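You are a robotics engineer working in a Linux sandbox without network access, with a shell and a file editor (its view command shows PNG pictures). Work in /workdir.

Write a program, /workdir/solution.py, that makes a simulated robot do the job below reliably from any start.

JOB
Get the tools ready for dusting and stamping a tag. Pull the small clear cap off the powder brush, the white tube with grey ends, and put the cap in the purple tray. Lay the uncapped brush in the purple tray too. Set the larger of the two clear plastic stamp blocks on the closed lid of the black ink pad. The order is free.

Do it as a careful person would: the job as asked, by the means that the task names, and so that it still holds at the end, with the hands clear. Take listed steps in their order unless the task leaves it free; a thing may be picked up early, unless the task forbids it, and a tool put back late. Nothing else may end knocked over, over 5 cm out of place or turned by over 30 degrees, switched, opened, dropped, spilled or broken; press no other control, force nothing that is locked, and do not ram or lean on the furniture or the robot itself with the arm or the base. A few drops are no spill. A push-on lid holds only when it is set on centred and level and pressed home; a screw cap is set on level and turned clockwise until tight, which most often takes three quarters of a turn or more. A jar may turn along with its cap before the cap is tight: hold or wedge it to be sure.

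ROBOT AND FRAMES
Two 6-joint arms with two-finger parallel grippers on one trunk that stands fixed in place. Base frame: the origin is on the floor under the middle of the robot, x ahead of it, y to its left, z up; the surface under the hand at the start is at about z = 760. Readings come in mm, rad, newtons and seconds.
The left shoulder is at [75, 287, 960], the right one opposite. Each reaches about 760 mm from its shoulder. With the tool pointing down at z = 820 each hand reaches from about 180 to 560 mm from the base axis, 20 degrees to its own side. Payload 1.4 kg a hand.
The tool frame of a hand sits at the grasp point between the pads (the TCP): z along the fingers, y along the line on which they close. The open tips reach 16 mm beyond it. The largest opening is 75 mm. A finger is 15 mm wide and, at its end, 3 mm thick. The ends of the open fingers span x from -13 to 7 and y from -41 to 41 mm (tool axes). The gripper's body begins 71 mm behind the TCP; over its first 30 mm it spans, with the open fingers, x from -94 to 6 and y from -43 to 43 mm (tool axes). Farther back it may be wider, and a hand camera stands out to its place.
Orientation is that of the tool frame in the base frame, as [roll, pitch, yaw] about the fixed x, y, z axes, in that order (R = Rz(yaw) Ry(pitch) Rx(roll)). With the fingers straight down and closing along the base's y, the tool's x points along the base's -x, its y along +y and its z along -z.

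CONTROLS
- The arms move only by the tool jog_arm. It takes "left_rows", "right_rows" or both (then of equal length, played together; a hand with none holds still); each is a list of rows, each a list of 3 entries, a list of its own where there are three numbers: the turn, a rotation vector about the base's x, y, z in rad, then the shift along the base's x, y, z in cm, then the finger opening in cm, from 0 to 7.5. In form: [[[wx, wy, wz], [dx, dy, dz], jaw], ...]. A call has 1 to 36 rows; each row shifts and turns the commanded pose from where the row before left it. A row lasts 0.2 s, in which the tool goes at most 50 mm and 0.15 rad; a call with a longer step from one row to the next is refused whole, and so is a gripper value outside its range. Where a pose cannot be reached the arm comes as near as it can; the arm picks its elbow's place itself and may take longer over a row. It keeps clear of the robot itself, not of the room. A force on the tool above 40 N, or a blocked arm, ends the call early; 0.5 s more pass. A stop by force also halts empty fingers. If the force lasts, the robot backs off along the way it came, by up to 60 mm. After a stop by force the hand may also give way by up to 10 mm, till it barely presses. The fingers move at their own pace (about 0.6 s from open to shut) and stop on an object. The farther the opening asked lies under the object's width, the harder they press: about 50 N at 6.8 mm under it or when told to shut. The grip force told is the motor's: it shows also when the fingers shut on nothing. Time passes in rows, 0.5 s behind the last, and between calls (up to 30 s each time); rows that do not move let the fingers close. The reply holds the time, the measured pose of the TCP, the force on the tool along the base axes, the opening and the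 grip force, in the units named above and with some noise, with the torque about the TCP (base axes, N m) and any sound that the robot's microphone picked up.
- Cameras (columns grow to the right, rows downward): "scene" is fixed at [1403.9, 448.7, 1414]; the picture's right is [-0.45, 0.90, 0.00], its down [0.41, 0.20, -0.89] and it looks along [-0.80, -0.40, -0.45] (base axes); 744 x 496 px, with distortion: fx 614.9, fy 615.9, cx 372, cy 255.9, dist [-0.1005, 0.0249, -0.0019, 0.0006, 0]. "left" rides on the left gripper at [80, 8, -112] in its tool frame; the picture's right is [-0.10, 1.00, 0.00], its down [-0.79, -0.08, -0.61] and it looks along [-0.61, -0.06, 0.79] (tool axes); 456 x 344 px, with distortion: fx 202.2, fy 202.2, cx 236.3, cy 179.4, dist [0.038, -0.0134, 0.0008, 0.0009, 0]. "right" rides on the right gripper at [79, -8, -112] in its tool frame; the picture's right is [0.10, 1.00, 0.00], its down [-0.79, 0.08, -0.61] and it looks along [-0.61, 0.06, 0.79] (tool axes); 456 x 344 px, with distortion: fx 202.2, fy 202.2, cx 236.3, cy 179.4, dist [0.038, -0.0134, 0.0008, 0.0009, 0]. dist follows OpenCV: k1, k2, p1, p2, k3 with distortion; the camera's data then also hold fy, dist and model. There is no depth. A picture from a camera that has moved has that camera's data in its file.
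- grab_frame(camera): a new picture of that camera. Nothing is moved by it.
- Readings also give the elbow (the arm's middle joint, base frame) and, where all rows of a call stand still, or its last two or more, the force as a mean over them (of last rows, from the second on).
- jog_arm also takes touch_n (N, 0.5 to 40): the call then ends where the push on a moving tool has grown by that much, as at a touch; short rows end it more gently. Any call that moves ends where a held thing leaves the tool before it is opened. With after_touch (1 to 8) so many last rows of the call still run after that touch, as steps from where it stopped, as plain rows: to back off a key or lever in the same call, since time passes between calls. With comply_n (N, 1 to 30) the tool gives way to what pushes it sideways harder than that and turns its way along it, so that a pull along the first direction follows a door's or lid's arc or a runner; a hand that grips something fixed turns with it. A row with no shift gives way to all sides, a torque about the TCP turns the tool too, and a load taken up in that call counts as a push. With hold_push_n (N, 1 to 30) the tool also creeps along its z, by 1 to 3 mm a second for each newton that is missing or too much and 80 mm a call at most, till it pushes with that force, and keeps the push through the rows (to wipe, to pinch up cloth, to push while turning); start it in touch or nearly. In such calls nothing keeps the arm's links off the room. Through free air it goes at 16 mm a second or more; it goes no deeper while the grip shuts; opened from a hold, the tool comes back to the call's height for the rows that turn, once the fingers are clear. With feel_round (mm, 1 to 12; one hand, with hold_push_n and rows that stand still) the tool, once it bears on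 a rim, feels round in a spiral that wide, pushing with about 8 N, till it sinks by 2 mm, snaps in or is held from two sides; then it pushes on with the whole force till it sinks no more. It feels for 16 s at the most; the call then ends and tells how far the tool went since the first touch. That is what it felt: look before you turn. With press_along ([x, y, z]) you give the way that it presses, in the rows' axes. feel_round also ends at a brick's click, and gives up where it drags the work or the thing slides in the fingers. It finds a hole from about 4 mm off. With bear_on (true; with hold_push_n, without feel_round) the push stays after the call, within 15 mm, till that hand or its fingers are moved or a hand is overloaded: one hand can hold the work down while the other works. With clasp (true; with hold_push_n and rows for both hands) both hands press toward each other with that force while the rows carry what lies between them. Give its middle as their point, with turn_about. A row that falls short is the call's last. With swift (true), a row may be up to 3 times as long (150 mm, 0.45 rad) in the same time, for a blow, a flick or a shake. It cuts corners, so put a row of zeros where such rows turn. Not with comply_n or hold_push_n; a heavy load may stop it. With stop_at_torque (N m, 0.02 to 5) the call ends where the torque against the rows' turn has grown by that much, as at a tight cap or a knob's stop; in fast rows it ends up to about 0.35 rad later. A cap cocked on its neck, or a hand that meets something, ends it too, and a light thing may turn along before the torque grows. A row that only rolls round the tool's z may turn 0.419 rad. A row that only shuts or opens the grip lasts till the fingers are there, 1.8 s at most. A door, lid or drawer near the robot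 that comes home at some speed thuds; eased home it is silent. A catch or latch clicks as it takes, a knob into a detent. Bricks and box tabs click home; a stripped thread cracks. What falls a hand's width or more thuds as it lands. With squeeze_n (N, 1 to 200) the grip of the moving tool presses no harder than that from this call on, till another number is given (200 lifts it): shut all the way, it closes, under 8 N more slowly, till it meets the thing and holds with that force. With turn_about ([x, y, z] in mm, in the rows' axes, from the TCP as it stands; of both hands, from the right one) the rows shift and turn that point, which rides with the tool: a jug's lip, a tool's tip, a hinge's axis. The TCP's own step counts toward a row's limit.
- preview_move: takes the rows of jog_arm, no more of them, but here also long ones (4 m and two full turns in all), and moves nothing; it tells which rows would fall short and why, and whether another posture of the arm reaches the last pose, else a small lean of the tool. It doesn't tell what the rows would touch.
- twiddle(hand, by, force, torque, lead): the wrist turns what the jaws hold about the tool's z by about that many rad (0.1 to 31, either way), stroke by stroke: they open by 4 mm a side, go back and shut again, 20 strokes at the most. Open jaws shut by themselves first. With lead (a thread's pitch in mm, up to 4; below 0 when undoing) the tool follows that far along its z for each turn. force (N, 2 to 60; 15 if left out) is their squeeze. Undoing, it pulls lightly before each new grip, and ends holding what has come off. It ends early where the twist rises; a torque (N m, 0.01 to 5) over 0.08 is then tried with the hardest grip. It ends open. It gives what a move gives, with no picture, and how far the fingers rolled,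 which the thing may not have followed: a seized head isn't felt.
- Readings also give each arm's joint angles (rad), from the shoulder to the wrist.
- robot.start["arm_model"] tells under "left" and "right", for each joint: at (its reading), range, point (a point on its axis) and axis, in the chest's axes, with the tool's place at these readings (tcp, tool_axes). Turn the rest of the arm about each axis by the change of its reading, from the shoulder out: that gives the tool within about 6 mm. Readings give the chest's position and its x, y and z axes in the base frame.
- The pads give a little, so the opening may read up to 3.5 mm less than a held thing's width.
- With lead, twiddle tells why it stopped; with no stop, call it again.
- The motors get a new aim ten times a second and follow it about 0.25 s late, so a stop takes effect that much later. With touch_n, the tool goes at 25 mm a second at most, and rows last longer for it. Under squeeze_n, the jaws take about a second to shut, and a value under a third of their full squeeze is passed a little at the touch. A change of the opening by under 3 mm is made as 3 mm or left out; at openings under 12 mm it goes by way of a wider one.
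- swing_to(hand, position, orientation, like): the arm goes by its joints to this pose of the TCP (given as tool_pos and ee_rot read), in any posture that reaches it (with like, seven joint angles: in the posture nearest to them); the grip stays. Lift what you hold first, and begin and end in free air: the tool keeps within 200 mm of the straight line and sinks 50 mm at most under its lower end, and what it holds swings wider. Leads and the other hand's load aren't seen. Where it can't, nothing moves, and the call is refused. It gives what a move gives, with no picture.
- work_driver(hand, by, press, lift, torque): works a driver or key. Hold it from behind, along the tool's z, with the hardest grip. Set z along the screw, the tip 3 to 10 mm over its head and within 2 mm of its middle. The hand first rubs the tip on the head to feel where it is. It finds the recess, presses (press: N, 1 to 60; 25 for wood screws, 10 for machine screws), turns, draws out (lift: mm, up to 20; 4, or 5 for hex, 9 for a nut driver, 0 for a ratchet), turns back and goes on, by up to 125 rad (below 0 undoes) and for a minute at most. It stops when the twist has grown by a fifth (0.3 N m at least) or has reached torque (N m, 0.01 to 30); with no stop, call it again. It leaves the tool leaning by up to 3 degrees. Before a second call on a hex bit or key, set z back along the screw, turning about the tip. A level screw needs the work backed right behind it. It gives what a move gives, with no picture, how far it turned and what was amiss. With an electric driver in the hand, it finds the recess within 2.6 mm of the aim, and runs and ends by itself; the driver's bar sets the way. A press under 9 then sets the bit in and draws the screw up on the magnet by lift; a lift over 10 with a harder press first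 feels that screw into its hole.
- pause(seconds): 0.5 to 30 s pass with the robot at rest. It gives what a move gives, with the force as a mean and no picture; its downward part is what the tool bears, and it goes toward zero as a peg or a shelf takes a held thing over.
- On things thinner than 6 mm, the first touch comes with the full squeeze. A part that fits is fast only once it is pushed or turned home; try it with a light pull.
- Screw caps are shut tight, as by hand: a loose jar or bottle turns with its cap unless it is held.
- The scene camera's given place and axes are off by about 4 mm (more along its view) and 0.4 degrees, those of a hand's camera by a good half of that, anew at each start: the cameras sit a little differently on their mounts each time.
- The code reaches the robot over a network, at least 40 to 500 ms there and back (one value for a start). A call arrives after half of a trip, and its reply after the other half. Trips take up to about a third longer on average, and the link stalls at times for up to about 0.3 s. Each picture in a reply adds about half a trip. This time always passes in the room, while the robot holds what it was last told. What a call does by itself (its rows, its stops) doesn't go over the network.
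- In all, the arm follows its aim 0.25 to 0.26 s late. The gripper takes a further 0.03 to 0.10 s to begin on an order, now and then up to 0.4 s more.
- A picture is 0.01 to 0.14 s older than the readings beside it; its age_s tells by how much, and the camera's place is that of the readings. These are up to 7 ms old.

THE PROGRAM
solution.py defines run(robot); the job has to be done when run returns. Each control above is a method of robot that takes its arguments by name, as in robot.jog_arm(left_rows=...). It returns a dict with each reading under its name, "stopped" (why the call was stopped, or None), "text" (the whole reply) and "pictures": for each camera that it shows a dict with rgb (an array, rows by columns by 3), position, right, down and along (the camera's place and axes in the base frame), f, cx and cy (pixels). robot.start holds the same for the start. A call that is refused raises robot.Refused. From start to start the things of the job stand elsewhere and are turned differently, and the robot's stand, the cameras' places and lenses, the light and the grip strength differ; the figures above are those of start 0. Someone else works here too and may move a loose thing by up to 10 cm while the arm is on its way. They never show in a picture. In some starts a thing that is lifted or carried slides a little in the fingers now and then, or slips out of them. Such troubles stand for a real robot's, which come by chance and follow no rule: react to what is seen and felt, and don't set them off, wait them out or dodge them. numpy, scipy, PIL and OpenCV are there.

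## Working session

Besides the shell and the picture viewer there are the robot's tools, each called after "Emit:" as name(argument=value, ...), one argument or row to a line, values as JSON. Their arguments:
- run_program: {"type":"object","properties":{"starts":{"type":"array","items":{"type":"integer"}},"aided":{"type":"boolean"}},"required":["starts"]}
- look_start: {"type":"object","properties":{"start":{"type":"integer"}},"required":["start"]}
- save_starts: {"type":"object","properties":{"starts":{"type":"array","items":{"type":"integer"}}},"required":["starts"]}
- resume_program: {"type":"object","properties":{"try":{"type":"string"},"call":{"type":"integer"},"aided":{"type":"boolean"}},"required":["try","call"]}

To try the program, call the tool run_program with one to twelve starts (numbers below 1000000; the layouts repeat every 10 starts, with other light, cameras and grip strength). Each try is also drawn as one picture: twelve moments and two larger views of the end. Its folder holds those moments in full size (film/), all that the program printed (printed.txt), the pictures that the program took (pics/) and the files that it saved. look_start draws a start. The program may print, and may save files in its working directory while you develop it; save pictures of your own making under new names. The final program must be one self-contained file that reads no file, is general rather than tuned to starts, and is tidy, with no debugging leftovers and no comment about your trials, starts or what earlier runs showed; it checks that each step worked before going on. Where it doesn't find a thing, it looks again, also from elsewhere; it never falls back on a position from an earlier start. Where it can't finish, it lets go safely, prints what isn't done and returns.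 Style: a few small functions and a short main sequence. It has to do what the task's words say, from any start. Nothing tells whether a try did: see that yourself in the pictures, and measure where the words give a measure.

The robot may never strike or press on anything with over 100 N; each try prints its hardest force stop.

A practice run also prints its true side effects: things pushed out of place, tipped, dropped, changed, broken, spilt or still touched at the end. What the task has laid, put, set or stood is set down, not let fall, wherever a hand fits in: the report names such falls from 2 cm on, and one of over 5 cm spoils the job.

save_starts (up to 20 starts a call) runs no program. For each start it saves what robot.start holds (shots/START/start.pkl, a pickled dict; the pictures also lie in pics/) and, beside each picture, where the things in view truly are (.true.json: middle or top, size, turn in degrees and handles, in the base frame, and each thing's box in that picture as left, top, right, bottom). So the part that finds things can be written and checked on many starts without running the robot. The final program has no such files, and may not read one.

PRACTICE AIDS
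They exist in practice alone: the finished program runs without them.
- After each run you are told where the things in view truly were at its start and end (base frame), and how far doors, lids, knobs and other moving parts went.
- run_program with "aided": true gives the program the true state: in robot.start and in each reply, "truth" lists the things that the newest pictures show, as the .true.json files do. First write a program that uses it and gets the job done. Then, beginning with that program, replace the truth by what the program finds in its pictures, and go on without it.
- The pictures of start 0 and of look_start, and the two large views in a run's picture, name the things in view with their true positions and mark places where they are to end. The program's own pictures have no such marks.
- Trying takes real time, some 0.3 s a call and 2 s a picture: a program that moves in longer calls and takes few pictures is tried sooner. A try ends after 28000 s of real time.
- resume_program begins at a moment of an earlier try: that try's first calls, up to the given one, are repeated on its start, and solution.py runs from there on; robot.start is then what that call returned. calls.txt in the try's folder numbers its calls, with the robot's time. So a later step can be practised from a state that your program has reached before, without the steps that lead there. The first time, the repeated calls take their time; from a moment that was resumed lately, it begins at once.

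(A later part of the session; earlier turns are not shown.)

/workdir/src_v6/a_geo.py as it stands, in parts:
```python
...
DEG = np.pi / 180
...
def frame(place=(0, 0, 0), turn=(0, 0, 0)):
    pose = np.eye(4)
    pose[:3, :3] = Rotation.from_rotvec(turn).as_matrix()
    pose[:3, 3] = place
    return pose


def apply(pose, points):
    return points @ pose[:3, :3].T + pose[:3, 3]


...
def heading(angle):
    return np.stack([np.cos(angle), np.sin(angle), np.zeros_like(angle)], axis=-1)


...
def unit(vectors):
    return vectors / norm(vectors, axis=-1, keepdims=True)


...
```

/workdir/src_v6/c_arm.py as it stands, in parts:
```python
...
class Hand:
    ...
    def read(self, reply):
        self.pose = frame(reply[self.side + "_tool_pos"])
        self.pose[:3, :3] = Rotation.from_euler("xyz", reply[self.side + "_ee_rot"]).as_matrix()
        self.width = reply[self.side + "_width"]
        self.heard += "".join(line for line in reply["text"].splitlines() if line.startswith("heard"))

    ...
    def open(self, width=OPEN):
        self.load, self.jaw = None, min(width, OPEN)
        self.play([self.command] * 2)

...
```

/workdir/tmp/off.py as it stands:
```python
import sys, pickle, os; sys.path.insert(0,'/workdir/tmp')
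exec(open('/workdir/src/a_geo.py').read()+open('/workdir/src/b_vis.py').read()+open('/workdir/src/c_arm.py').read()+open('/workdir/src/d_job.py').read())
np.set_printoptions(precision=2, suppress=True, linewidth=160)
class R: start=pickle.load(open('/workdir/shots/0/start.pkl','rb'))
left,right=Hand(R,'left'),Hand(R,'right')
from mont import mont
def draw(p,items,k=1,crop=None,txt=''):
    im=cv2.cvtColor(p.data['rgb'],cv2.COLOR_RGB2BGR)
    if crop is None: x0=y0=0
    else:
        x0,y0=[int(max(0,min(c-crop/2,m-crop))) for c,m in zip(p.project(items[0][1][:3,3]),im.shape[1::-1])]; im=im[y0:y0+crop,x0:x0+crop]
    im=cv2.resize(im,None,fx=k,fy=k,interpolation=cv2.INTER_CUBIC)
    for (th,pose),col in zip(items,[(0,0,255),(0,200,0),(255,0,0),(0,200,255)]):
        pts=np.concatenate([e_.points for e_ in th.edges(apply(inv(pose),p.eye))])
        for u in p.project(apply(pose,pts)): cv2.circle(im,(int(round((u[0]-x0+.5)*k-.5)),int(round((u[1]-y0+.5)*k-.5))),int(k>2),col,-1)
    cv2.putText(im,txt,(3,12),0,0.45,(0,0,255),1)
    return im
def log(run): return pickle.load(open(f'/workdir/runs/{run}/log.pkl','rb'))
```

Emit:
run_program(
  starts=[100,101,102,103,104,105,106,107,108,109],
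  aided=false,
)

```text
start 100: the program ran to its end; ended at 207 s after 143 calls; force stops 0; side effects: none; picture: runs/028_start100/film.png
truly, at the start (base frame, mm): anti-static powder brush middle [472.0, -137.0, 776.0], turned -143.0 degrees; powder tray top [607.0, 162.0, 763.0], turned 84.0 degrees; large clear stamp middle [394.0, -18.0, 766.0], turned 178.0 degrees; ink pad lid middle [290.0, -191.0, 772.0], turned -135.0 degrees; watermark ink pad middle [290.0, -191.0, 767.0], turned -135.0 degrees; brush cap middle [494.0, -187.0, 774.0], turned -143.0 degrees; heat tool switch middle [531.0, -357.0, 792.0], turned to -0.0 degrees (shut 0.0, open -22.0); heat tool middle [539.0, -397.0, 792.0], turned -35.0 degrees; powder tray middle [607.0, 162.0, 770.0], turned 84.0 degrees; cross-lock tweezers middle [507.0, -493.0, 770.0], turned -51.0 degrees; tweezer arm middle [489.0, -485.0, 768.0], turned to -0.0 degrees (shut 0.0, open 4.0); right powder box latch middle [712.0, -239.0, 811.0], turned to -0.0 degrees (shut 0.0, open 100.0); wire stand middle [593.0, -435.0, 773.0], turned to -0.0 degrees (shut 0.0, open 62.0)
truly, at the end (base frame, mm): anti-static powder brush middle [625.0, 167.0, 779.0], turned 152.0 degrees; powder tray top [611.0, 161.0, 763.0], turned 84.0 degrees; large clear stamp middle [290.0, -193.0, 784.0], turned -170.0 degrees; ink pad lid middle [290.0, -191.0, 772.0], turned -135.0 degrees; watermark ink pad middle [290.0, -191.0, 767.0], turned -135.0 degrees; heat tool switch middle [531.0, -357.0, 792.0], turned to -0.0 degrees (shut 0.0, open -22.0); heat tool middle [539.0, -397.0, 792.0], turned -35.0 degrees; tweezer arm middle [489.0, -485.0, 768.0], turned to -0.0 degrees (shut 0.0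, open 4.0); cross-lock tweezers middle [507.0, -493.0, 770.0], turned -51.0 degrees; gel pen middle [162.0, -621.0, 764.0], turned -137.0 degrees; heat tool cord middle [399.0, -616.0, 768.0]; card strip middle [35.0, -672.0, 760.0], turned -132.0 degrees; card strip middle [81.0, -718.0, 760.0], turned -137.0 degrees; brush cap middle [584.0, 117.0, 778.0], turned -32.0 degrees; powder tray middle [611.0, 161.0, 770.0], turned 84.0 degrees; craft mat middle [672.0, -318.0, 761.0], turned -135.0 degrees
truly, parts that move: heat tool switch turns from 0 (shut) to -22 (open) degrees: -0 at the start, -0 to -0 on the way, -0 at the end; tweezer arm turns from 0 (shut) to 4 (open) degrees: -0 at the start, -0 to -0 on the way, -0 at the end; right powder box latch turns from 0 (shut) to 100 (open) degrees: -0 at the start, -0 to -0 on the way, -0 at the end; wire stand turns from 0 (shut) to 62 (open) degrees: -0 at the start, -0 to -0 on the way, -0 at the end; left powder box latch turns from 0 (shut) to 100 (open) degrees: -0 at the start, -0 to -0 on the way, -0 at the end

start 101: the program ran to its end; ended at 253 s after 145 calls; force stops 0; side effects: none; picture: runs/028_start101/film.png
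truly, at the start (base frame, mm): anti-static powder brush middle [542.0, -137.0, 776.0], turned -143.0 degrees; powder tray top [682.0, 103.0, 763.0], turned 21.0 degrees; large clear stamp middle [257.0, -128.0, 766.0], turned -96.0 degrees; ink pad lid middle [361.0, -191.0, 772.0], turned -135.0 degrees; watermark ink pad middle [361.0, -191.0, 767.0], turned -135.0 degrees; brush cap middle [565.0, -187.0, 774.0], turned -143.0 degrees; heat tool switch middle [602.0, -357.0, 792.0], turned to -0.0 degrees (shut 0.0, open -22.0); heat tool middle [610.0, -397.0, 792.0], turned -35.0 degrees; tweezer arm middle [560.0, -485.0, 768.0], turned to -0.0 degrees (shut 0.0, open 4.0); cross-lock tweezers middle [577.0, -493.0, 770.0], turned -51.0 degrees; powder tray middle [682.0, 103.0, 770.0], turned 21.0 degrees; wire stand middle [663.0, -435.0, 773.0], turned to -0.0 degrees (shut 0.0, open 62.0)
truly, at the end (base frame, mm): anti-static powder brush middle [708.0, 75.0, 779.0], turned -65.0 degrees; powder tray top [689.0, 103.0, 763.0], turned 21.0 degrees; large clear stamp middle [357.0, -191.0, 784.0], turned -95.0 degrees; ink pad lid middle [361.0, -191.0, 772.0], turned -135.0 degrees; watermark ink pad middle [361.0, -191.0, 767.0], turned -135.0 degrees; gel pen middle [233.0, -621.0, 764.0], turned -137.0 degrees; heat tool cord middle [470.0, -616.0, 768.0]; tweezer arm middle [560.0, -485.0, 768.0], turned to -0.0 degrees (shut 0.0, open 4.0); cross-lock tweezers middle [577.0, -493.0, 770.0], turned -51.0 degrees; heat tool middle [610.0, -397.0, 792.0], turned -35.0 degrees; heat tool switch middle [602.0, -357.0, 792.0], turned to -0.0 degrees (shut 0.0, open -22.0); gel pen middle [296.0, -705.0, 764.0], turned -128.0 degrees; card strip middle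 [106.0, -672.0, 760.0], turned -132.0 degrees; card strip middle [152.0, -718.0, 760.0], turned -137.0 degrees; wire stand middle [663.0, -435.0, 773.0], turned to -0.0 degrees (shut 0.0, open 62.0)
truly, parts that move: heat tool switch turns from 0 (shut) to -22 (open) degrees: -0 at the start, -0 to -0 on the way, -0 at the end; tweezer arm turns from 0 (shut) to 4 (open) degrees: -0 at the start, -0 to -0 on the way, -0 at the end; wire stand turns from 0 (shut) to 62 (open) degrees: -0 at the start, -0 to -0 on the way, -0 at the end; right powder box latch turns from 0 (shut) to 100 (open) degrees: -0 at the start, -0 to -0 on the way, -0 at the end; left powder box latch turns from 0 (shut) to 100 (open) degrees: -0 at the start, -0 to -0 on the way, -0 at the end

start 102: the program ran to its end; ended at 244 s after 157 calls; force stops 0; side effects: none; picture: runs/028_start102/film.png
truly, at the start (base frame, mm): anti-static powder brush middle [542.0, -137.0, 776.0], turned -143.0 degrees; powder tray top [636.0, 232.0, 763.0], turned 42.0 degrees; large clear stamp middle [397.0, -76.0, 766.0], turned 100.0 degrees; ink pad lid middle [361.0, -191.0, 772.0], turned -135.0 degrees; gel pen middle [233.0, -621.0, 764.0], turned -137.0 degrees; gel pen middle [296.0, -705.0, 764.0], turned -128.0 degrees; heat tool cord middle [470.0, -616.0, 768.0]; card strip middle [106.0, -672.0, 760.0], turned -132.0 degrees; card strip middle [152.0, -718.0, 760.0], turned -137.0 degrees; watermark ink pad middle [361.0, -191.0, 767.0], turned -135.0 degrees; tweezer arm middle [560.0, -485.0, 768.0], turned to -0.0 degrees (shut 0.0, open 4.0); cross-lock tweezers middle [577.0, -493.0, 770.0], turned -51.0 degrees; heat tool middle [610.0, -397.0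, 792.0], turned -35.0 degrees; heat tool switch middle [602.0, -357.0, 792.0], turned to -0.0 degrees (shut 0.0, open -22.0); powder tray middle [636.0, 232.0, 770.0], turned 42.0 degrees; punch lever middle [318.0, -855.0, 818.0], turned to -0.0 degrees (shut 0.0, open 18.0)
truly, at the end (base frame, mm): anti-static powder brush middle [671.0, 231.0, 785.0], turned 133.0 degrees; powder tray top [638.0, 232.0, 763.0], turned 42.0 degrees; large clear stamp middle [361.0, -193.0, 784.0], turned 104.0 degrees; ink pad lid middle [361.0, -191.0, 772.0], turned -135.0 degrees; watermark ink pad middle [361.0, -191.0, 767.0], turned -135.0 degrees; gel pen middle [233.0, -621.0, 764.0], turned -137.0 degrees; tweezer arm middle [560.0, -485.0, 768.0], turned to -0.0 degrees (shut 0.0, open 4.0); heat tool cord middle [470.0, -616.0, 768.0]; cross-lock tweezers middle [577.0, -493.0, 770.0], turned -51.0 degrees; heat tool middle [610.0, -397.0, 792.0], turned -35.0 degrees; heat tool switch middle [602.0, -357.0, 792.0], turned to -0.0 degrees (shut 0.0, open -22.0); gel pen middle [296.0, -705.0, 764.0], turned -128.0 degrees; card strip middle [106.0, -672.0, 760.0], turned -132.0 degrees; brush cap middle [582.0, 218.0, 778.0], turned -30.0 degrees; card strip middle [152.0, -718.0, 760.0], turned -137.0 degrees; wire stand middle [663.0, -435.0, 773.0], turned to -0.0 degrees (shut 0.0, open 62.0)
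truly, parts that move: tweezer arm turns from 0 (shut) to 4 (open) degrees: -0 at the start, -0 to -0 on the way, -0 at the end; heat tool switch turns from 0 (shut) to -22 (open) degrees: -0 at the start, -0 to -0 on the way, -0 at the end; punch lever turns from 0 (shut) to 18 (open) degrees: -0 at the start, -0 to -0 on the way, -0 at the end; wire stand turns from 0 (shut) to 62 (open) degrees: -0 at the start, -0 to -0 on the way, -0 at the end; right powder box latch turns from 0 (shut) to 100 (open) degrees: -0 at the start, -0 to -0 on the way, -0 at the end; left powder box latch turns from 0 (shut) to 100 (open) degrees: -0 at the start, -0 to -0 on the way, -0 at the end

start 103: the program ran to its end; ended at 281 s after 175 calls; force stops 0; side effects: none; picture: runs/028_start103/film.png
truly, at the start (base frame, mm): anti-static powder brush middle [472.0, -137.0, 776.0], turned -143.0 degrees; powder tray top [532.0, 168.0, 763.0], turned -21.0 degrees; large clear stamp middle [369.0, 47.0, 766.0], turned -142.0 degrees; ink pad lid middle [290.0, -191.0, 772.0], turned -135.0 degrees; gel pen middle [162.0, -621.0, 764.0], turned -137.0 degrees; heat tool cord middle [399.0, -616.0, 768.0]; tweezer arm middle [489.0, -485.0, 768.0], turned to -0.0 degrees (shut 0.0, open 4.0); cross-lock tweezers middle [507.0, -493.0, 770.0], turned -51.0 degrees; gel pen middle [226.0, -704.0, 764.0], turned -128.0 degrees; heat tool middle [539.0, -397.0, 792.0], turned -35.0 degrees; powder tray middle [532.0, 168.0, 770.0], turned -21.0 degrees; heat tool switch middle [531.0, -357.0, 792.0], turned to -0.0 degrees (shut 0.0, open -22.0); watermark ink pad middle [290.0, -191.0, 767.0], turned -135.0 degrees; card strip middle [35.0, -672.0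, 760.0], turned -132.0 degrees; card strip middle [81.0, -718.0, 760.0], turned -137.0 degrees; wire stand middle [593.0, -435.0, 773.0], turned to -0.0 degrees (shut 0.0, open 62.0)
truly, at the end (base frame, mm): anti-static powder brush middle [533.0, 188.0, 779.0], turned 89.0 degrees; powder tray top [532.0, 168.0, 763.0], turned -21.0 degrees; large clear stamp middle [287.0, -189.0, 784.0], turned -140.0 degrees; ink pad lid middle [290.0, -191.0, 772.0], turned -135.0 degrees; watermark ink pad middle [290.0, -191.0, 767.0], turned -135.0 degrees; tweezer arm middle [489.0, -485.0, 768.0], turned to -0.0 degrees (shut 0.0, open 4.0); heat tool middle [539.0, -397.0, 792.0], turned -35.0 degrees; heat tool switch middle [531.0, -357.0, 792.0], turned to -0.0 degrees (shut 0.0, open -22.0); cross-lock tweezers middle [507.0, -493.0, 770.0], turned -51.0 degrees; gel pen middle [162.0, -621.0, 764.0], turned -137.0 degrees; heat tool cord middle [399.0, -616.0, 768.0]; brush cap middle [472.0, 160.0, 778.0], turned -98.0 degrees; wire stand middle [593.0, -435.0, 773.0], turned to -0.0 degrees (shut 0.0, open 62.0); gel pen middle [226.0, -704.0, 764.0], turned -128.0 degrees; powder tray middle [532.0, 168.0, 770.0], turned -21.0 degrees; card strip middle [35.0, -672.0, 760.0], turned -132.0 degrees
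truly, parts that move: tweezer arm turns from 0 (shut) to 4 (open) degrees: -0 at the start, -0 to -0 on the way, -0 at the end; heat tool switch turns from 0 (shut) to -22 (open) degrees: -0 at the start, -0 to -0 on the way, -0 at the end; wire stand turns from 0 (shut) to 62 (open) degrees: -0 at the start, -0 to -0 on the way, -0 at the end; left powder box latch turns from 0 (shut) to 100 (open) degrees: -0 at the start, -0 to -0 on the way, -0 at the end; right powder box latch turns from 0 (shut) to 100 (open) degrees: -0 at the start, -0 to -0 on the way, -0 at the end
Setback while trying to set the large stamp on the ink pad: the large stamp has moved

start 104: the program ran to its end; ended at 251 s after 165 calls; force stops 0; side effects: none; picture: runs/028_start104/film.png
truly, at the start (base frame, mm): anti-static powder brush middle [542.0, -66.0, 776.0], turned -143.0 degrees; powder tray top [662.0, 228.0, 763.0], turned 59.0 degrees; large clear stamp middle [392.0, 82.0, 766.0], turned 131.0 degrees; ink pad lid middle [361.0, -120.0, 772.0], turned -135.0 degrees; gel pen middle [233.0, -550.0, 764.0], turned -137.0 degrees; gel pen middle [296.0, -634.0, 764.0], turned -128.0 degrees; heat tool cord middle [470.0, -545.0, 768.0]; card strip middle [106.0, -601.0, 760.0], turned -132.0 degrees; card strip middle [152.0, -647.0, 760.0], turned -137.0 degrees; tweezer arm middle [560.0, -414.0, 768.0], turned to -0.0 degrees (shut 0.0, open 4.0); cross-lock tweezers middle [577.0, -422.0, 770.0], turned -51.0 degrees; punch lever middle [318.0, -785.0, 818.0], turned to -0.0 degrees (shut 0.0, open 18.0); watermark ink pad middle [361.0, -120.0, 767.0], turned -135.0 degrees; heat tool middle [610.0, -326.0, 792.0], turned -35.0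 degrees; heat tool switch middle [602.0, -286.0, 792.0], turned to -0.0 degrees (shut 0.0, open -22.0); circle punch middle [317.0, -784.0, 785.0], turned 135.0 degrees
truly, at the end (base frame, mm): anti-static powder brush middle [682.0, 210.0, 779.0], turned -49.0 degrees; powder tray top [663.0, 231.0, 763.0], turned 59.0 degrees; large clear stamp middle [358.0, -119.0, 784.0], turned 128.0 degrees; ink pad lid middle [359.0, -122.0, 772.0], turned -135.0 degrees; gel pen middle [233.0, -550.0, 764.0], turned -137.0 degrees; heat tool cord middle [470.0, -545.0, 768.0]; watermark ink pad middle [359.0, -122.0, 767.0], turned -135.0 degrees; gel pen middle [296.0, -634.0, 764.0], turned -128.0 degrees; card strip middle [106.0, -601.0, 760.0], turned -132.0 degrees; tweezer arm middle [560.0, -414.0, 768.0], turned to -0.0 degrees (shut 0.0, open 4.0); cross-lock tweezers middle [577.0, -422.0, 770.0], turned -51.0 degrees; card strip middle [152.0, -647.0, 760.0], turned -137.0 degrees; heat tool middle [610.0, -326.0, 792.0], turned -35.0 degrees; heat tool switch middle [602.0, -286.0, 792.0], turned to -0.0 degrees (shut 0.0, open -22.0); brush cap middle [618.0, 199.0, 778.0], turned -28.0 degrees; wire stand middle [663.0, -364.0, 773.0], turned to -0.0 degrees (shut 0.0, open 62.0)
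truly, parts that move: tweezer arm turns from 0 (shut) to 4 (open) degrees: -0 at the start, -0 to -0 on the way, -0 at the end; punch lever turns from 0 (shut) to 18 (open) degrees: -0 at the start, -0 to -0 on the way, -0 at the end; heat tool switch turns from 0 (shut) to -22 (open) degrees: -0 at the start, -0 to -0 on the way, -0 at the end; wire stand turns from 0 (shut) to 62 (open) degrees: -0 at the start, -0 to -0 on the way, -0 at the end; right powder box latch turns from 0 (shut) to 100 (open) degrees: -0 at the start, -0 to -0 on the way, -0 at the end; left powder box latch turns from 0 (shut) to 100 (open) degrees: -0 at the start, -0 to -0 on the way, -0 at the end
Setback while trying to set the large stamp on the ink pad: the large stamp is not where it was

start 105: the program ran to its end; ended at 249 s after 152 calls; force stops 0; side effects: none; picture: runs/028_start105/film.png
truly, at the start (base frame, mm): anti-static powder brush middle [472.0, -66.0, 776.0], turned -143.0 degrees; powder tray top [540.0, 130.0, 763.0], turned 162.0 degrees; large clear stamp middle [267.0, 26.0, 766.0], turned -31.0 degrees; ink pad lid middle [290.0, -120.0, 772.0], turned -135.0 degrees; watermark ink pad middle [290.0, -120.0, 767.0], turned -135.0 degrees; powder tray middle [540.0, 130.0, 770.0], turned 162.0 degrees; brush cap middle [494.0, -116.0, 774.0], turned -143.0 degrees; heat tool switch middle [531.0, -286.0, 792.0], turned to -0.0 degrees (shut 0.0, open -22.0); heat tool middle [539.0, -326.0, 792.0], turned -35.0 degrees; cross-lock tweezers middle [507.0, -422.0, 770.0], turned -51.0 degrees; tweezer arm middle [489.0, -414.0, 768.0], turned to -0.0 degrees (shut 0.0, open 4.0); wire stand middle [593.0, -364.0, 773.0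], turned to -0.0 degrees (shut 0.0, open 62.0)
truly, at the end (base frame, mm): anti-static powder brush middle [535.0, 139.0, 779.0], turned -132.0 degrees; powder tray top [538.0, 130.0, 763.0], turned 162.0 degrees; large clear stamp middle [290.0, -121.0, 784.0], turned -32.0 degrees; ink pad lid middle [290.0, -120.0, 772.0], turned -135.0 degrees; gel pen middle [162.0, -550.0, 764.0], turned -137.0 degrees; heat tool cord middle [399.0, -545.0, 768.0]; tweezer arm middle [489.0, -414.0, 768.0], turned to -0.0 degrees (shut 0.0, open 4.0); cross-lock tweezers middle [507.0, -422.0, 770.0], turned -51.0 degrees; heat tool middle [539.0, -326.0, 792.0], turned -35.0 degrees; heat tool switch middle [531.0, -286.0, 792.0], turned to -0.0 degrees (shut 0.0, open -22.0); watermark ink pad middle [290.0, -120.0, 767.0], turned -135.0 degrees; gel pen middle [226.0, -634.0, 764.0], turned -128.0 degrees; wire stand middle [593.0, -364.0, 773.0], turned to -0.0 degrees (shut 0.0, open 62.0); card strip middle [35.0, -601.0, 760.0], turned -132.0 degrees; brush cap middle [480.0, 121.0, 778.0], turned -97.0 degrees; powder tray middle [538.0, 130.0, 770.0], turned 162.0 degrees
truly, parts that move: heat tool switch turns from 0 (shut) to -22 (open) degrees: -0 at the start, -0 to -0 on the way, -0 at the end; tweezer arm turns from 0 (shut) to 4 (open) degrees: -0 at the start, -0 to -0 on the way, -0 at the end; wire stand turns from 0 (shut) to 62 (open) degrees: -0 at the start, -0 to -0 on the way, -0 at the end; right powder box latch turns from 0 (shut) to 100 (open) degrees: -0 at the start, -0 to -0 on the way, -0 at the end; left powder box latch turns from 0 (shut) to 100 (open) degrees: -0 at the start, -0 to -0 on the way, -0 at the end

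start 106: the program ran to its end; ended at 284 s after 184 calls; force stops 0; side effects: none; picture: runs/028_start106/film.png
truly, at the start (base frame, mm): anti-static powder brush middle [507.0, -102.0, 776.0], turned -143.0 degrees; powder tray top [589.0, 244.0, 763.0], turned -159.0 degrees; large clear stamp middle [366.0, 47.0, 766.0], turned 91.0 degrees; ink pad lid middle [325.0, -155.0, 772.0], turned -135.0 degrees; gel pen middle [197.0, -585.0, 764.0], turned -137.0 degrees; heat tool cord middle [434.0, -581.0, 768.0]; gel pen middle [261.0, -669.0, 764.0], turned -128.0 degrees; watermark ink pad middle [325.0, -155.0, 767.0], turned -135.0 degrees; tweezer arm middle [525.0, -450.0, 768.0], turned to -0.0 degrees (shut 0.0, open 4.0); cross-lock tweezers middle [542.0, -458.0, 770.0], turned -51.0 degrees; powder tray middle [589.0, 244.0, 770.0], turned -159.0 degrees; heat tool middle [575.0, -362.0, 792.0], turned -35.0 degrees; card strip middle [71.0, -636.0, 760.0], turned -132.0 degrees; card strip middle [117.0, -682.0, 760.0], turned -137.0 degrees; heat tool switch middle [566.0, -321.0, 792.0], turned to -0.0 degrees (shut 0.0, open -22.0); brush cap middle [529.0, -151.0, 774.0], turned -143.0 degrees
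truly, at the end (base frame, mm): anti-static powder brush middle [586.0, 253.0, 779.0], turned -65.0 degrees; powder tray top [589.0, 244.0, 763.0], turned -159.0 degrees; large clear stamp middle [325.0, -157.0, 784.0], turned 88.0 degrees; ink pad lid middle [326.0, -155.0, 772.0], turned -135.0 degrees; gel pen middle [197.0, -585.0, 764.0], turned -137.0 degrees; watermark ink pad middle [326.0, -155.0, 767.0], turned -135.0 degrees; heat tool cord middle [434.0, -581.0, 768.0]; tweezer arm middle [525.0, -450.0, 768.0], turned to -0.0 degrees (shut 0.0, open 4.0); cross-lock tweezers middle [542.0, -458.0, 770.0], turned -51.0 degrees; heat tool middle [575.0, -362.0, 792.0], turned -35.0 degrees; heat tool switch middle [566.0, -321.0, 792.0], turned to -0.0 degrees (shut 0.0, open -22.0); gel pen middle [261.0, -669.0, 764.0], turned -128.0 degrees; brush cap middle [550.0, 202.0, 778.0], turned -63.0 degrees; card strip middle [71.0, -636.0, 760.0], turned -132.0 degrees; card strip middle [117.0, -682.0, 760.0], turned -137.0 degrees; powder tray middle [589.0, 244.0, 770.0], turned -159.0 degrees
truly, parts that move: tweezer arm turns from 0 (shut) to 4 (open) degrees: -0 at the start, -0 to -0 on the way, -0 at the end; heat tool switch turns from 0 (shut) to -22 (open) degrees: -0 at the start, -0 to -0 on the way, -0 at the end; punch lever turns from 0 (shut) to 18 (open) degrees: -0 at the start, -0 to -0 on the way, -0 at the end; left powder box latch turns from 0 (shut) to 100 (open) degrees: -0 at the start, -0 to -0 on the way, -0 at the end; wire stand turns from 0 (shut) to 62 (open) degrees: -0 at the start, -0 to -0 on the way, -0 at the end; right powder box latch turns from 0 (shut) to 100 (open) degrees: -0 at the start, -0 to -0 on the way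, -0 at the end
Setback while trying to set the large stamp on the ink pad: the large stamp has moved
Setback while trying to set the large stamp on the ink pad: the right hand stopped in row 4 (right hand): the held thing left the tool; the commanded pose is now the measured one

start 107: the program ran to its end; ended at 226 s after 154 calls; force stops 0; side effects: none; picture: runs/028_start107/film.png
truly, at the start (base frame, mm): anti-static powder brush middle [507.0, -173.0, 776.0], turned -143.0 degrees; powder tray top [655.0, 92.0, 763.0], turned -116.0 degrees; large clear stamp middle [237.0, -139.0, 766.0], turned 121.0 degrees; ink pad lid middle [325.0, -226.0, 772.0], turned -135.0 degrees; watermark ink pad middle [325.0, -226.0, 767.0], turned -135.0 degrees; brush cap middle [529.0, -222.0, 774.0], turned -143.0 degrees; heat tool switch middle [566.0, -392.0, 792.0], turned to -0.0 degrees (shut 0.0, open -22.0); heat tool middle [575.0, -432.0, 792.0], turned -35.0 degrees; powder tray middle [655.0, 92.0, 770.0], turned -116.0 degrees; cross-lock tweezers middle [542.0, -528.0, 770.0], turned -51.0 degrees; tweezer arm middle [525.0, -520.0, 768.0], turned to -0.0 degrees (shut 0.0, open 4.0); right powder box latch middle [747.0, -274.0, 811.0], turned to -0.0 degrees (shut 0.0, open 100.0); wire stand middle [628.0, -470.0, 773.0], turned to -0.0 degrees (shut 0.0, open 62.0); craft mat middle [707.0, -354.0, 761.0], turned -135.0 degrees
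truly, at the end (base frame, mm): anti-static powder brush middle [675.0, 78.0, 779.0], turned 173.0 degrees; powder tray top [656.0, 92.0, 763.0], turned -116.0 degrees; large clear stamp middle [318.0, -226.0, 784.0], turned 124.0 degrees; ink pad lid middle [325.0, -226.0, 772.0], turned -135.0 degrees; watermark ink pad middle [325.0, -226.0, 767.0], turned -135.0 degrees; heat tool switch middle [566.0, -392.0, 792.0], turned to -0.0 degrees (shut 0.0, open -22.0); heat tool middle [575.0, -432.0, 792.0], turned -35.0 degrees; gel pen middle [197.0, -656.0, 764.0], turned -137.0 degrees; heat tool cord middle [434.0, -651.0, 768.0]; gel pen middle [261.0, -740.0, 764.0], turned -128.0 degrees; wire stand middle [628.0, -470.0, 773.0], turned to -0.0 degrees (shut 0.0, open 62.0); card strip middle [71.0, -707.0, 760.0], turned -132.0 degrees; card strip middle [117.0, -753.0, 760.0], turned -137.0 degrees
truly, parts that move: heat tool switch turns from 0 (shut) to -22 (open) degrees: -0 at the start, -0 to -0 on the way, -0 at the end; tweezer arm turns from 0 (shut) to 4 (open) degrees: -0 at the start, -0 to -0 on the way, -0 at the end; right powder box latch turns from 0 (shut) to 100 (open) degrees: -0 at the start, -0 to -0 on the way, -0 at the end; wire stand turns from 0 (shut) to 62 (open) degrees: -0 at the start, -0 to -0 on the way, -0 at the end; left powder box latch turns from 0 (shut) to 100 (open) degrees: -0 at the start, -0 to -0 on the way, -0 at the end

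start 108: the program ran to its end; ended at 238 s after 154 calls; force stops 0; side effects: none; picture: runs/028_start108/film.png
truly, at the start (base frame, mm): anti-static powder brush middle [507.0, -102.0, 776.0], turned -143.0 degrees; powder tray top [517.0, 173.0, 763.0], turned 125.0 degrees; large clear stamp middle [254.0, -90.0, 766.0], turned -107.0 degrees; ink pad lid middle [325.0, -156.0, 772.0], turned -135.0 degrees; watermark ink pad middle [325.0, -156.0, 767.0], turned -135.0 degrees; brush cap middle [529.0, -152.0, 774.0], turned -143.0 degrees; heat tool switch middle [566.0, -322.0, 792.0], turned to -0.0 degrees (shut 0.0, open -22.0); powder tray middle [517.0, 173.0, 770.0], turned 125.0 degrees; heat tool middle [575.0, -362.0, 792.0], turned -35.0 degrees; cross-lock tweezers middle [542.0, -458.0, 770.0], turned -51.0 degrees; tweezer arm middle [525.0, -450.0, 768.0], turned to -0.0 degrees (shut 0.0, open 4.0); wire stand middle [628.0, -400.0, 773.0], turned to -0.0 degrees (shut 0.0, open 62.0); craft mat middle [707.0, -283.0, 761.0], turned -135.0 degrees; right powder box latch middle [747.0, -204.0, 811.0], turned to -0.0 degrees (shut 0.0, open 100.0); heat tool cord middle [434.0, -581.0, 768.0]
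truly, at the end (base frame, mm): anti-static powder brush middle [530.0, 180.0, 779.0], turned -122.0 degrees; powder tray top [517.0, 173.0, 763.0], turned 125.0 degrees; large clear stamp middle [325.0, -153.0, 784.0], turned -109.0 degrees; ink pad lid middle [325.0, -155.0, 772.0], turned -135.0 degrees; gel pen middle [197.0, -585.0, 764.0], turned -137.0 degrees; watermark ink pad middle [325.0, -155.0, 767.0], turned -135.0 degrees; brush cap middle [467.0, 208.0, 778.0], turned -68.0 degrees; heat tool cord middle [434.0, -581.0, 768.0]; tweezer arm middle [525.0, -450.0, 768.0], turned to -0.0 degrees (shut 0.0, open 4.0); cross-lock tweezers middle [542.0, -458.0, 770.0], turned -51.0 degrees; heat tool middle [575.0, -362.0, 792.0], turned -35.0 degrees; heat tool switch middle [566.0, -322.0, 792.0], turned to -0.0 degrees (shut 0.0, open -22.0); gel pen middle [261.0, -669.0, 764.0], turned -128.0 degrees; powder tray middle [517.0, 173.0, 770.0], turned 125.0 degrees; card strip middle [71.0, -636.0, 760.0], turned -132.0 degrees; card strip middle [117.0, -682.0, 760.0], turned -137.0 degrees
truly, parts that move: heat tool switch turns from 0 (shut) to -22 (open) degrees: -0 at the start, -0 to -0 on the way, -0 at the end; tweezer arm turns from 0 (shut) to 4 (open) degrees: -0 at the start, -0 to -0 on the way, -0 at the end; wire stand turns from 0 (shut) to 62 (open) degrees: -0 at the start, -0 to -0 on the way, -0 at the end; right powder box latch turns from 0 (shut) to 100 (open) degrees: -0 at the start, -0 to -0 on the way, -0 at the end; left powder box latch turns from 0 (shut) to 100 (open) degrees: -0 at the start, -0 to -0 on the way, -0 at the end

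start 109: the program ran to its end; ended at 313 s after 168 calls; force stops 0; side effects: none; picture: runs/028_start109/film.png
truly, at the start (base frame, mm): anti-static powder brush middle [472.0, -137.0, 776.0], turned -143.0 degrees; powder tray top [626.0, 128.0, 763.0], turned -145.0 degrees; large clear stamp middle [386.0, 28.0, 766.0], turned 72.0 degrees; ink pad lid middle [290.0, -191.0, 772.0], turned -135.0 degrees; gel pen middle [162.0, -621.0, 764.0], turned -137.0 degrees; heat tool cord middle [399.0, -616.0, 768.0]; gel pen middle [226.0, -704.0, 764.0], turned -128.0 degrees; tweezer arm middle [489.0, -485.0, 768.0], turned to -0.0 degrees (shut 0.0, open 4.0); cross-lock tweezers middle [507.0, -493.0, 770.0], turned -51.0 degrees; heat tool middle [539.0, -397.0, 792.0], turned -35.0 degrees; card strip middle [35.0, -672.0, 760.0], turned -132.0 degrees; heat tool switch middle [531.0, -357.0, 792.0], turned to -0.0 degrees (shut 0.0, open -22.0); card strip middle [81.0, -718.0, 760.0], turned -137.0 degrees; watermark ink pad middle [290.0, -191.0, 767.0], turned -135.0 degrees; powder tray middle [626.0, 128.0, 770.0], turned -145.0 degrees; wire stand middle [593.0, -435.0, 773.0], turned to -0.0 degrees (shut 0.0, open 62.0)
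truly, at the end (base frame, mm): anti-static powder brush middle [641.0, 118.0, 779.0], turned 27.0 degrees; powder tray top [627.0, 132.0, 763.0], turned -145.0 degrees; large clear stamp middle [284.0, -190.0, 784.0], turned 76.0 degrees; ink pad lid middle [290.0, -191.0, 772.0], turned -135.0 degrees; watermark ink pad middle [290.0, -191.0, 767.0], turned -135.0 degrees; tweezer arm middle [489.0, -485.0, 768.0], turned to -0.0 degrees (shut 0.0, open 4.0); cross-lock tweezers middle [507.0, -493.0, 770.0], turned -51.0 degrees; heat tool middle [539.0, -397.0, 792.0], turned -35.0 degrees; heat tool switch middle [531.0, -357.0, 792.0], turned to -0.0 degrees (shut 0.0, open -22.0); gel pen middle [162.0, -621.0, 764.0], turned -137.0 degrees; heat tool cord middle [399.0, -616.0, 768.0]; wire stand middle [593.0, -435.0, 773.0], turned to -0.0 degrees (shut 0.0, open 62.0); gel pen middle [226.0, -704.0, 764.0], turned -128.0 degrees; card strip middle [35.0, -672.0, 760.0], turned -132.0 degrees; card strip middle [81.0, -718.0, 760.0], turned -137.0 degrees; brush cap middle [575.0, 115.0, 778.0], turned -33.0 degrees
truly, parts that move: tweezer arm turns from 0 (shut) to 4 (open) degrees: -0 at the start, -0 to -0 on the way, -0 at the end; heat tool switch turns from 0 (shut) to -22 (open) degrees: -0 at the start, -0 to -0 on the way, -0 at the end; wire stand turns from 0 (shut) to 62 (open) degrees: -0 at the start, -0 to -0 on the way, -0 at the end; punch lever turns from 0 (shut) to 18 (open) degrees: -0 at the start, -0 to -0 on the way, -0 at the end; left powder box latch turns from 0 (shut) to 100 (open) degrees: -0 at the start, -0 to -0 on the way, -0 at the end; right powder box latch turns from 0 (shut) to 100 (open) degrees: -0 at the start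, -0 to -0 on the way, -0 at the end
Setback while trying to lay the brush in the tray: the brush is not where it was
```

```bash
cd /workdir && for s in 101 102 107; do echo == $s; tail -14 runs/028_start$s/notes.txt; done; python tmp/show.py 028_start101 "[-4,-3,-2,-1]" 4 m0;  python tmp/show.py 028_start102 "[-4,-3,-2,-1]" 4 m1; python tmp/show.py 028_start107 "[-4,-3,-2,-1]" 4 m2; python - <<'E'
import cv2, numpy as np
cv2.imwrite('/workdir/tmp/m3.png', np.vstack([cv2.imread(f'/workdir/tmp/m{i}.png') for i in range(3)]))
E
```

```text
== 101
[98 t164 p20] refit right brush 0.71 [-0.4  0.1 -0.3] 1 deg
[109 t185 p20] touch right [(9.6, 0.9), (6.6, -1.5), (5.9, 1.3), (0.2, 1.4), (-0.1, -1.4), (-4.9, 1.2), (-4.8, 0.5), (-5.3, 4.0)] lag 10.4 strain 0.08 [ 0.6  0.1 -5.3]
[117 t203 p21] search left brush [442. -30. 776.] 0.80 [-0.6  5.  -0.1]
[119 t204 p22] search left brush [442. -28. 776.] 0.58 [-0.5  1.4  0.2]
[121 t208 p23] search left brush [443. -27. 775.] 0.51 [ 1.1  1.  -1.5]
[123 t214 p23] pregrip left lag [ 2.7 -1.6  7.6] strain 0.00 pitch/roll [-29.   2.] in tool [-14.2  -0.3  15.5]
[125 t218 p23] grip left brush 30.4
[128 t221 p24] refit left brush 0.58 [1.5 4.1 2.5] 3 deg
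[130 t226 p25] search left tray [690. 104. 773.] 0.53 [ 0.9  5.6 -0.6]
[132 t229 p26] search left tray [689. 104. 775.] 0.45 [-0.5  0.4  1.1]
[139 t238 p26] touch left [(8.3, 0.7), (6.7, 2.2), (7.3, 1.7)] lag 8.6 strain 0.43 [3.1 0.6 7.3]
[144 t243 p27] search left tray [690. 103. 776.] 0.78 [ 1.2 -1.4  2.1]
[144 t243 p27] search left brush [704.  74. 784.] 0.93 [  6.4 -17.3   8.4]
[144 t243 p27] LIES brush True [[-57.0, -31.0, 2.0], [53.0, -31.0, 2.0]]
== 102
[99 t148 p19] refit right brush 0.80 [ 0.   0.7 -0.6] 2 deg
[113 t171 p19] touch right [(12.8, 2.0), (5.6, 1.2), (6.0, -1.0), (3.3, 1.4), (-2.4, 0.0), (-3.6, 1.3), (-5.1, 2.8), (-5.4, 4.8)] lag 11.4 strain 0.04 [-0.7 -0.9 -5.4]
[121 t188 p20] search left brush [453. -35. 763.] 0.74 [  6.5  -1.7 -12.5]
[123 t192 p21] search left brush [456. -31. 767.] 0.48 [3.2 4.5 3.3]
[125 t196 p22] search left brush [454. -30. 765.] 0.39 [-2.4  0.4 -2.3]
[133 t207 p22] pregrip left lag [-0.1 -0.3 -2.9] strain 0.00 pitch/roll [-24.  -6.] in tool [-13.8   0.6  20.4]
[135 t210 p22] grip left brush 30.9
[138 t213 p23] refit left brush 0.47 [-0.3 10.8  9.9] 6 deg
[140 t218 p24] search left tray [647. 244. 764.] 0.59 [ 1.9 17.2 -9.9]
[145 t223 p25] search left tray [647. 241. 764.] 0.49 [ 0.5 -3.1  0. ]
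[151 t230 p25] touch left [(10.7, 2.8), (10.4, 3.2)] lag 13.4 strain 0.00 [ 2.2 -0.3 10.4]
[156 t235 p26] search left tray [641. 237. 765.] 0.78 [-6.3 -4.1 -9.1]
[156 t235 p26] search left brush [667. 229. 779.] 0.74 [ 7.5 -0.8  3. ]
[156 t235 p26] LIES brush True [[-46.0, -19.0, 2.0], [64.0, -25.0, 2.0]]
== 107
[104 t157 p21] refit right brush 0.72 [-0.2  0.2  0.8] 1 deg
[110 t166 p21] touch right [(8.6, -0.2), (7.3, -0.4), (6.6, 0.0), (5.7, 1.5)] lag 8.4 strain 0.00 [0.  1.6 5.7]
[118 t183 p22] search left brush [465. -15. 771.] 0.97 [ 7.2 -1.5 -5.2]
[122 t186 p23] search left brush [465. -17. 772.] 0.84 [-0.1 -2.5  0.9]
[124 t187 p24] search left brush [464. -18. 772.] 0.83 [-0.8 -0.4  0.1]
[131 t193 p24] pregrip left lag [-3.   3.4 10.4] strain 0.00 pitch/roll [-25.  -2.] in tool [7.1 0.4 5.3]
[133 t196 p24] grip left brush 30.9
[136 t199 p25] refit left brush 0.72 [-4.8  3.2 -2.5] 1 deg
[138 t205 p26] search left tray [660.  94. 772.] 0.52 [-5.   8.2 -1.6]
[141 t208 p27] search left tray [660.  93. 772.] 0.51 [-0.4 -1.7  0. ]
[148 t215 p27] touch left [(10.3, 1.6), (3.4, 0.6), (5.1, 1.1), (2.3, 2.9), (2.3, 2.5)] lag 17.5 strain 0.14 [3.6 0.5 2.3]
[153 t219 p28] search left tray [660.  96. 772.] 0.77 [ 0.6  2.8 -1.6]
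[153 t219 p28] search left brush [678.  80. 777.] 0.84 [ 2.3 -6.7  0.6]
[153 t219 p28] LIES brush True [[54.0, -26.0, 2.0], [-56.0, -20.0, 2.0]]
28
27
29
```

View /workdir/tmp/m3.png

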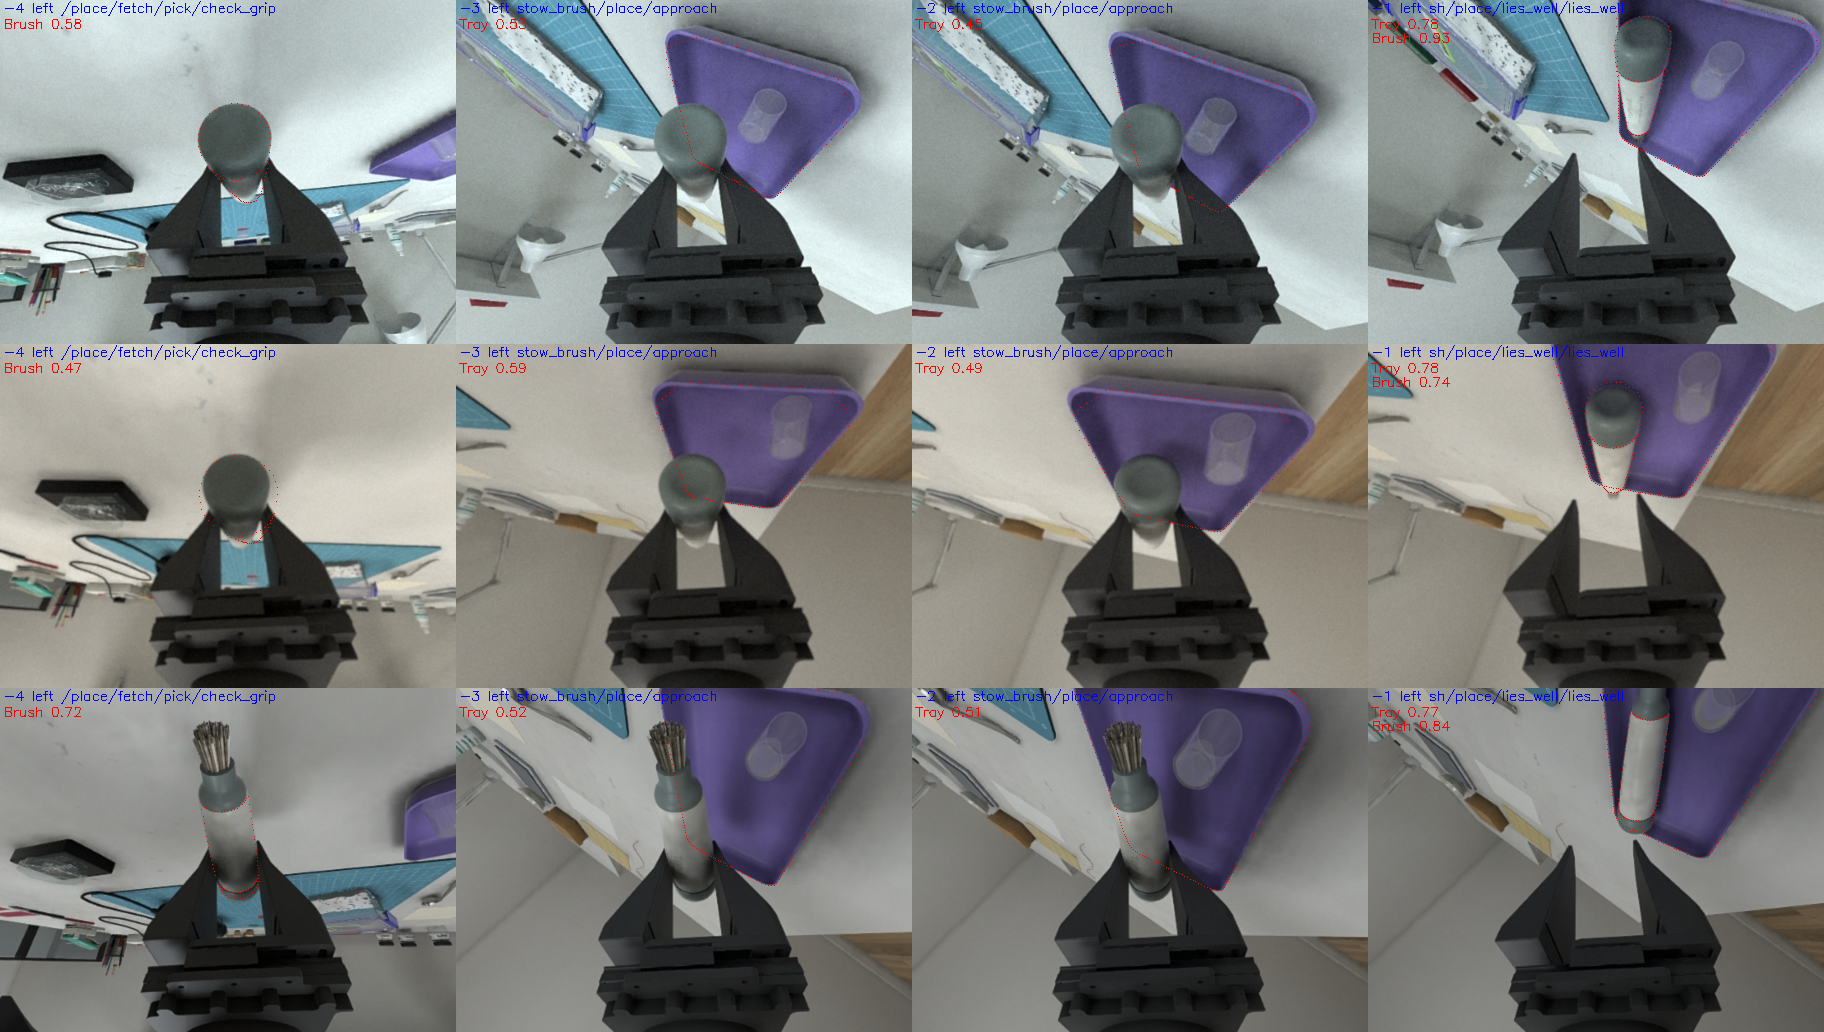

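View /workdir/runs/028_start102/film.png

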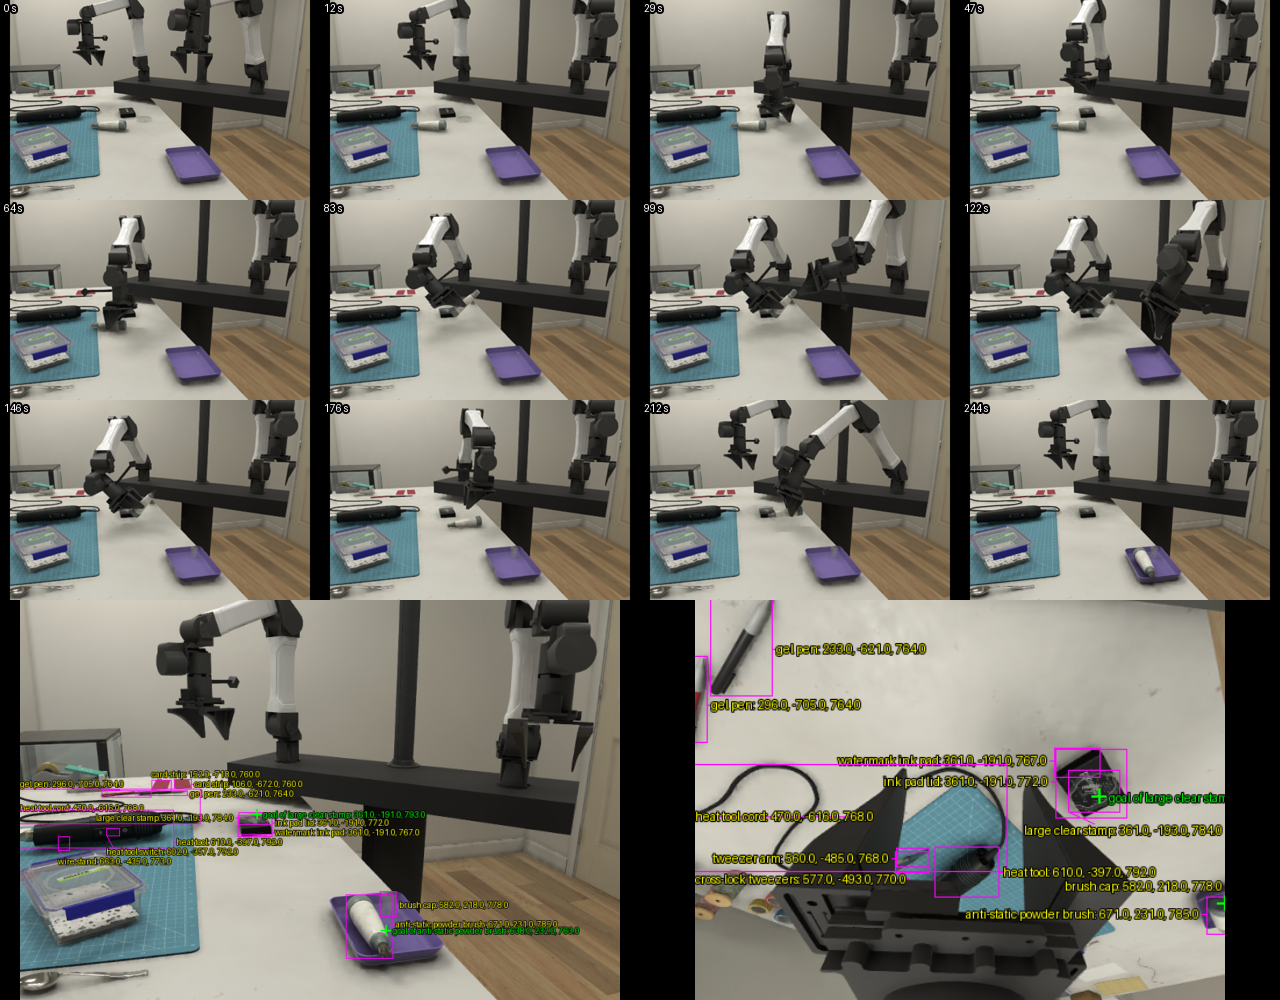

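```bash
cd /workdir && cat > tmp/endu.py <<'E'
exec(open('/workdir/tmp/off.py').read())
import glob
def T(truth,name):
    for t in truth or []:
        if t['name']==name: return t
rows=[]
for d in sorted(glob.glob('/workdir/runs/0*_start*')):
    r=d.split('/')[-1]
    if r<sys.argv[1] or not os.path.exists(d+'/log.pkl'): continue
    L=log(r)
    for i,e in enumerate(L):
        if 'stow_brush' in e['tag'] and 'lies_well' in e['tag'] and e['truth'] and 'approach' in L[i-1]['tag']:
            b,t=T(e['truth'],'anti-static powder brush'),T(e['truth'],'powder tray')
            if not(b and t): continue
            if not rows: print(b,t)
            key=[k for k in t if 'turn' in k][0]
            tp=frame(t.get('middle',t.get('top')),t[key]*DEG*Z); u=apply(inv(tp),np.array(b['middle']))
            g=[x for x in L[:i] if 'check_grip' in x['tag'] and x['cam']=='left' and x['result']]
            if not g: continue
            g=g[-1]; n,exp,res,s=g['result'][0]
            eye=unit(apply(inv(exp),np.array(g['data']['position'])))
            bx=heading((b[key]-90)*DEG); sg=np.sign(bx@tp[:3,0])
            seen=[x for x in e['result'] if x[2] is not None]
            su=apply(inv(seen[0][2]),seen[-1][2][:3,3]) if len(seen)==2 else np.zeros(3)*np.nan
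            if len(seen)==2: su=su[0]*np.sign(seen[-1][2][:3,0]@seen[0][2][:3,0])
            else: su=np.nan
            rows.append((r,np.degrees(np.arccos(-eye[0])),s,(inv(exp)@res)[0,3],u[0]*sg,abs(u[1]),b['middle'][2],su))
for r in sorted(rows,key=lambda r:r[1]): print('%s view %.0f sup %.2f shift %.1f | true u %.1f v %.1f z %.0f | seen u %.1f'%r)
E
OMP_NUM_THREADS=1 python tmp/endu.py 020
```

```text
{'name': 'anti-static powder brush', 'centre': [632.0, 152.0, 779.0], 'size': [37.0, 37.0, 131.0], 'yaw': -34.0, 'tilt': 95, 'foot_top_z': [752.0, 806.0]} {'name': 'powder tray', 'top': [608.0, 161.0, 763.0], 'size': [130.0, 84.0], 'yaw': 83.0}Traceback (most recent call last):
  File "/workdir/tmp/endu.py", line 16, in <module>
    key=[k for k in t if 'turn' in k][0]
        ~~~~~~~~~~~~~~~~~~~~~~~~~~~~~^^^
IndexError: list index out of range
```

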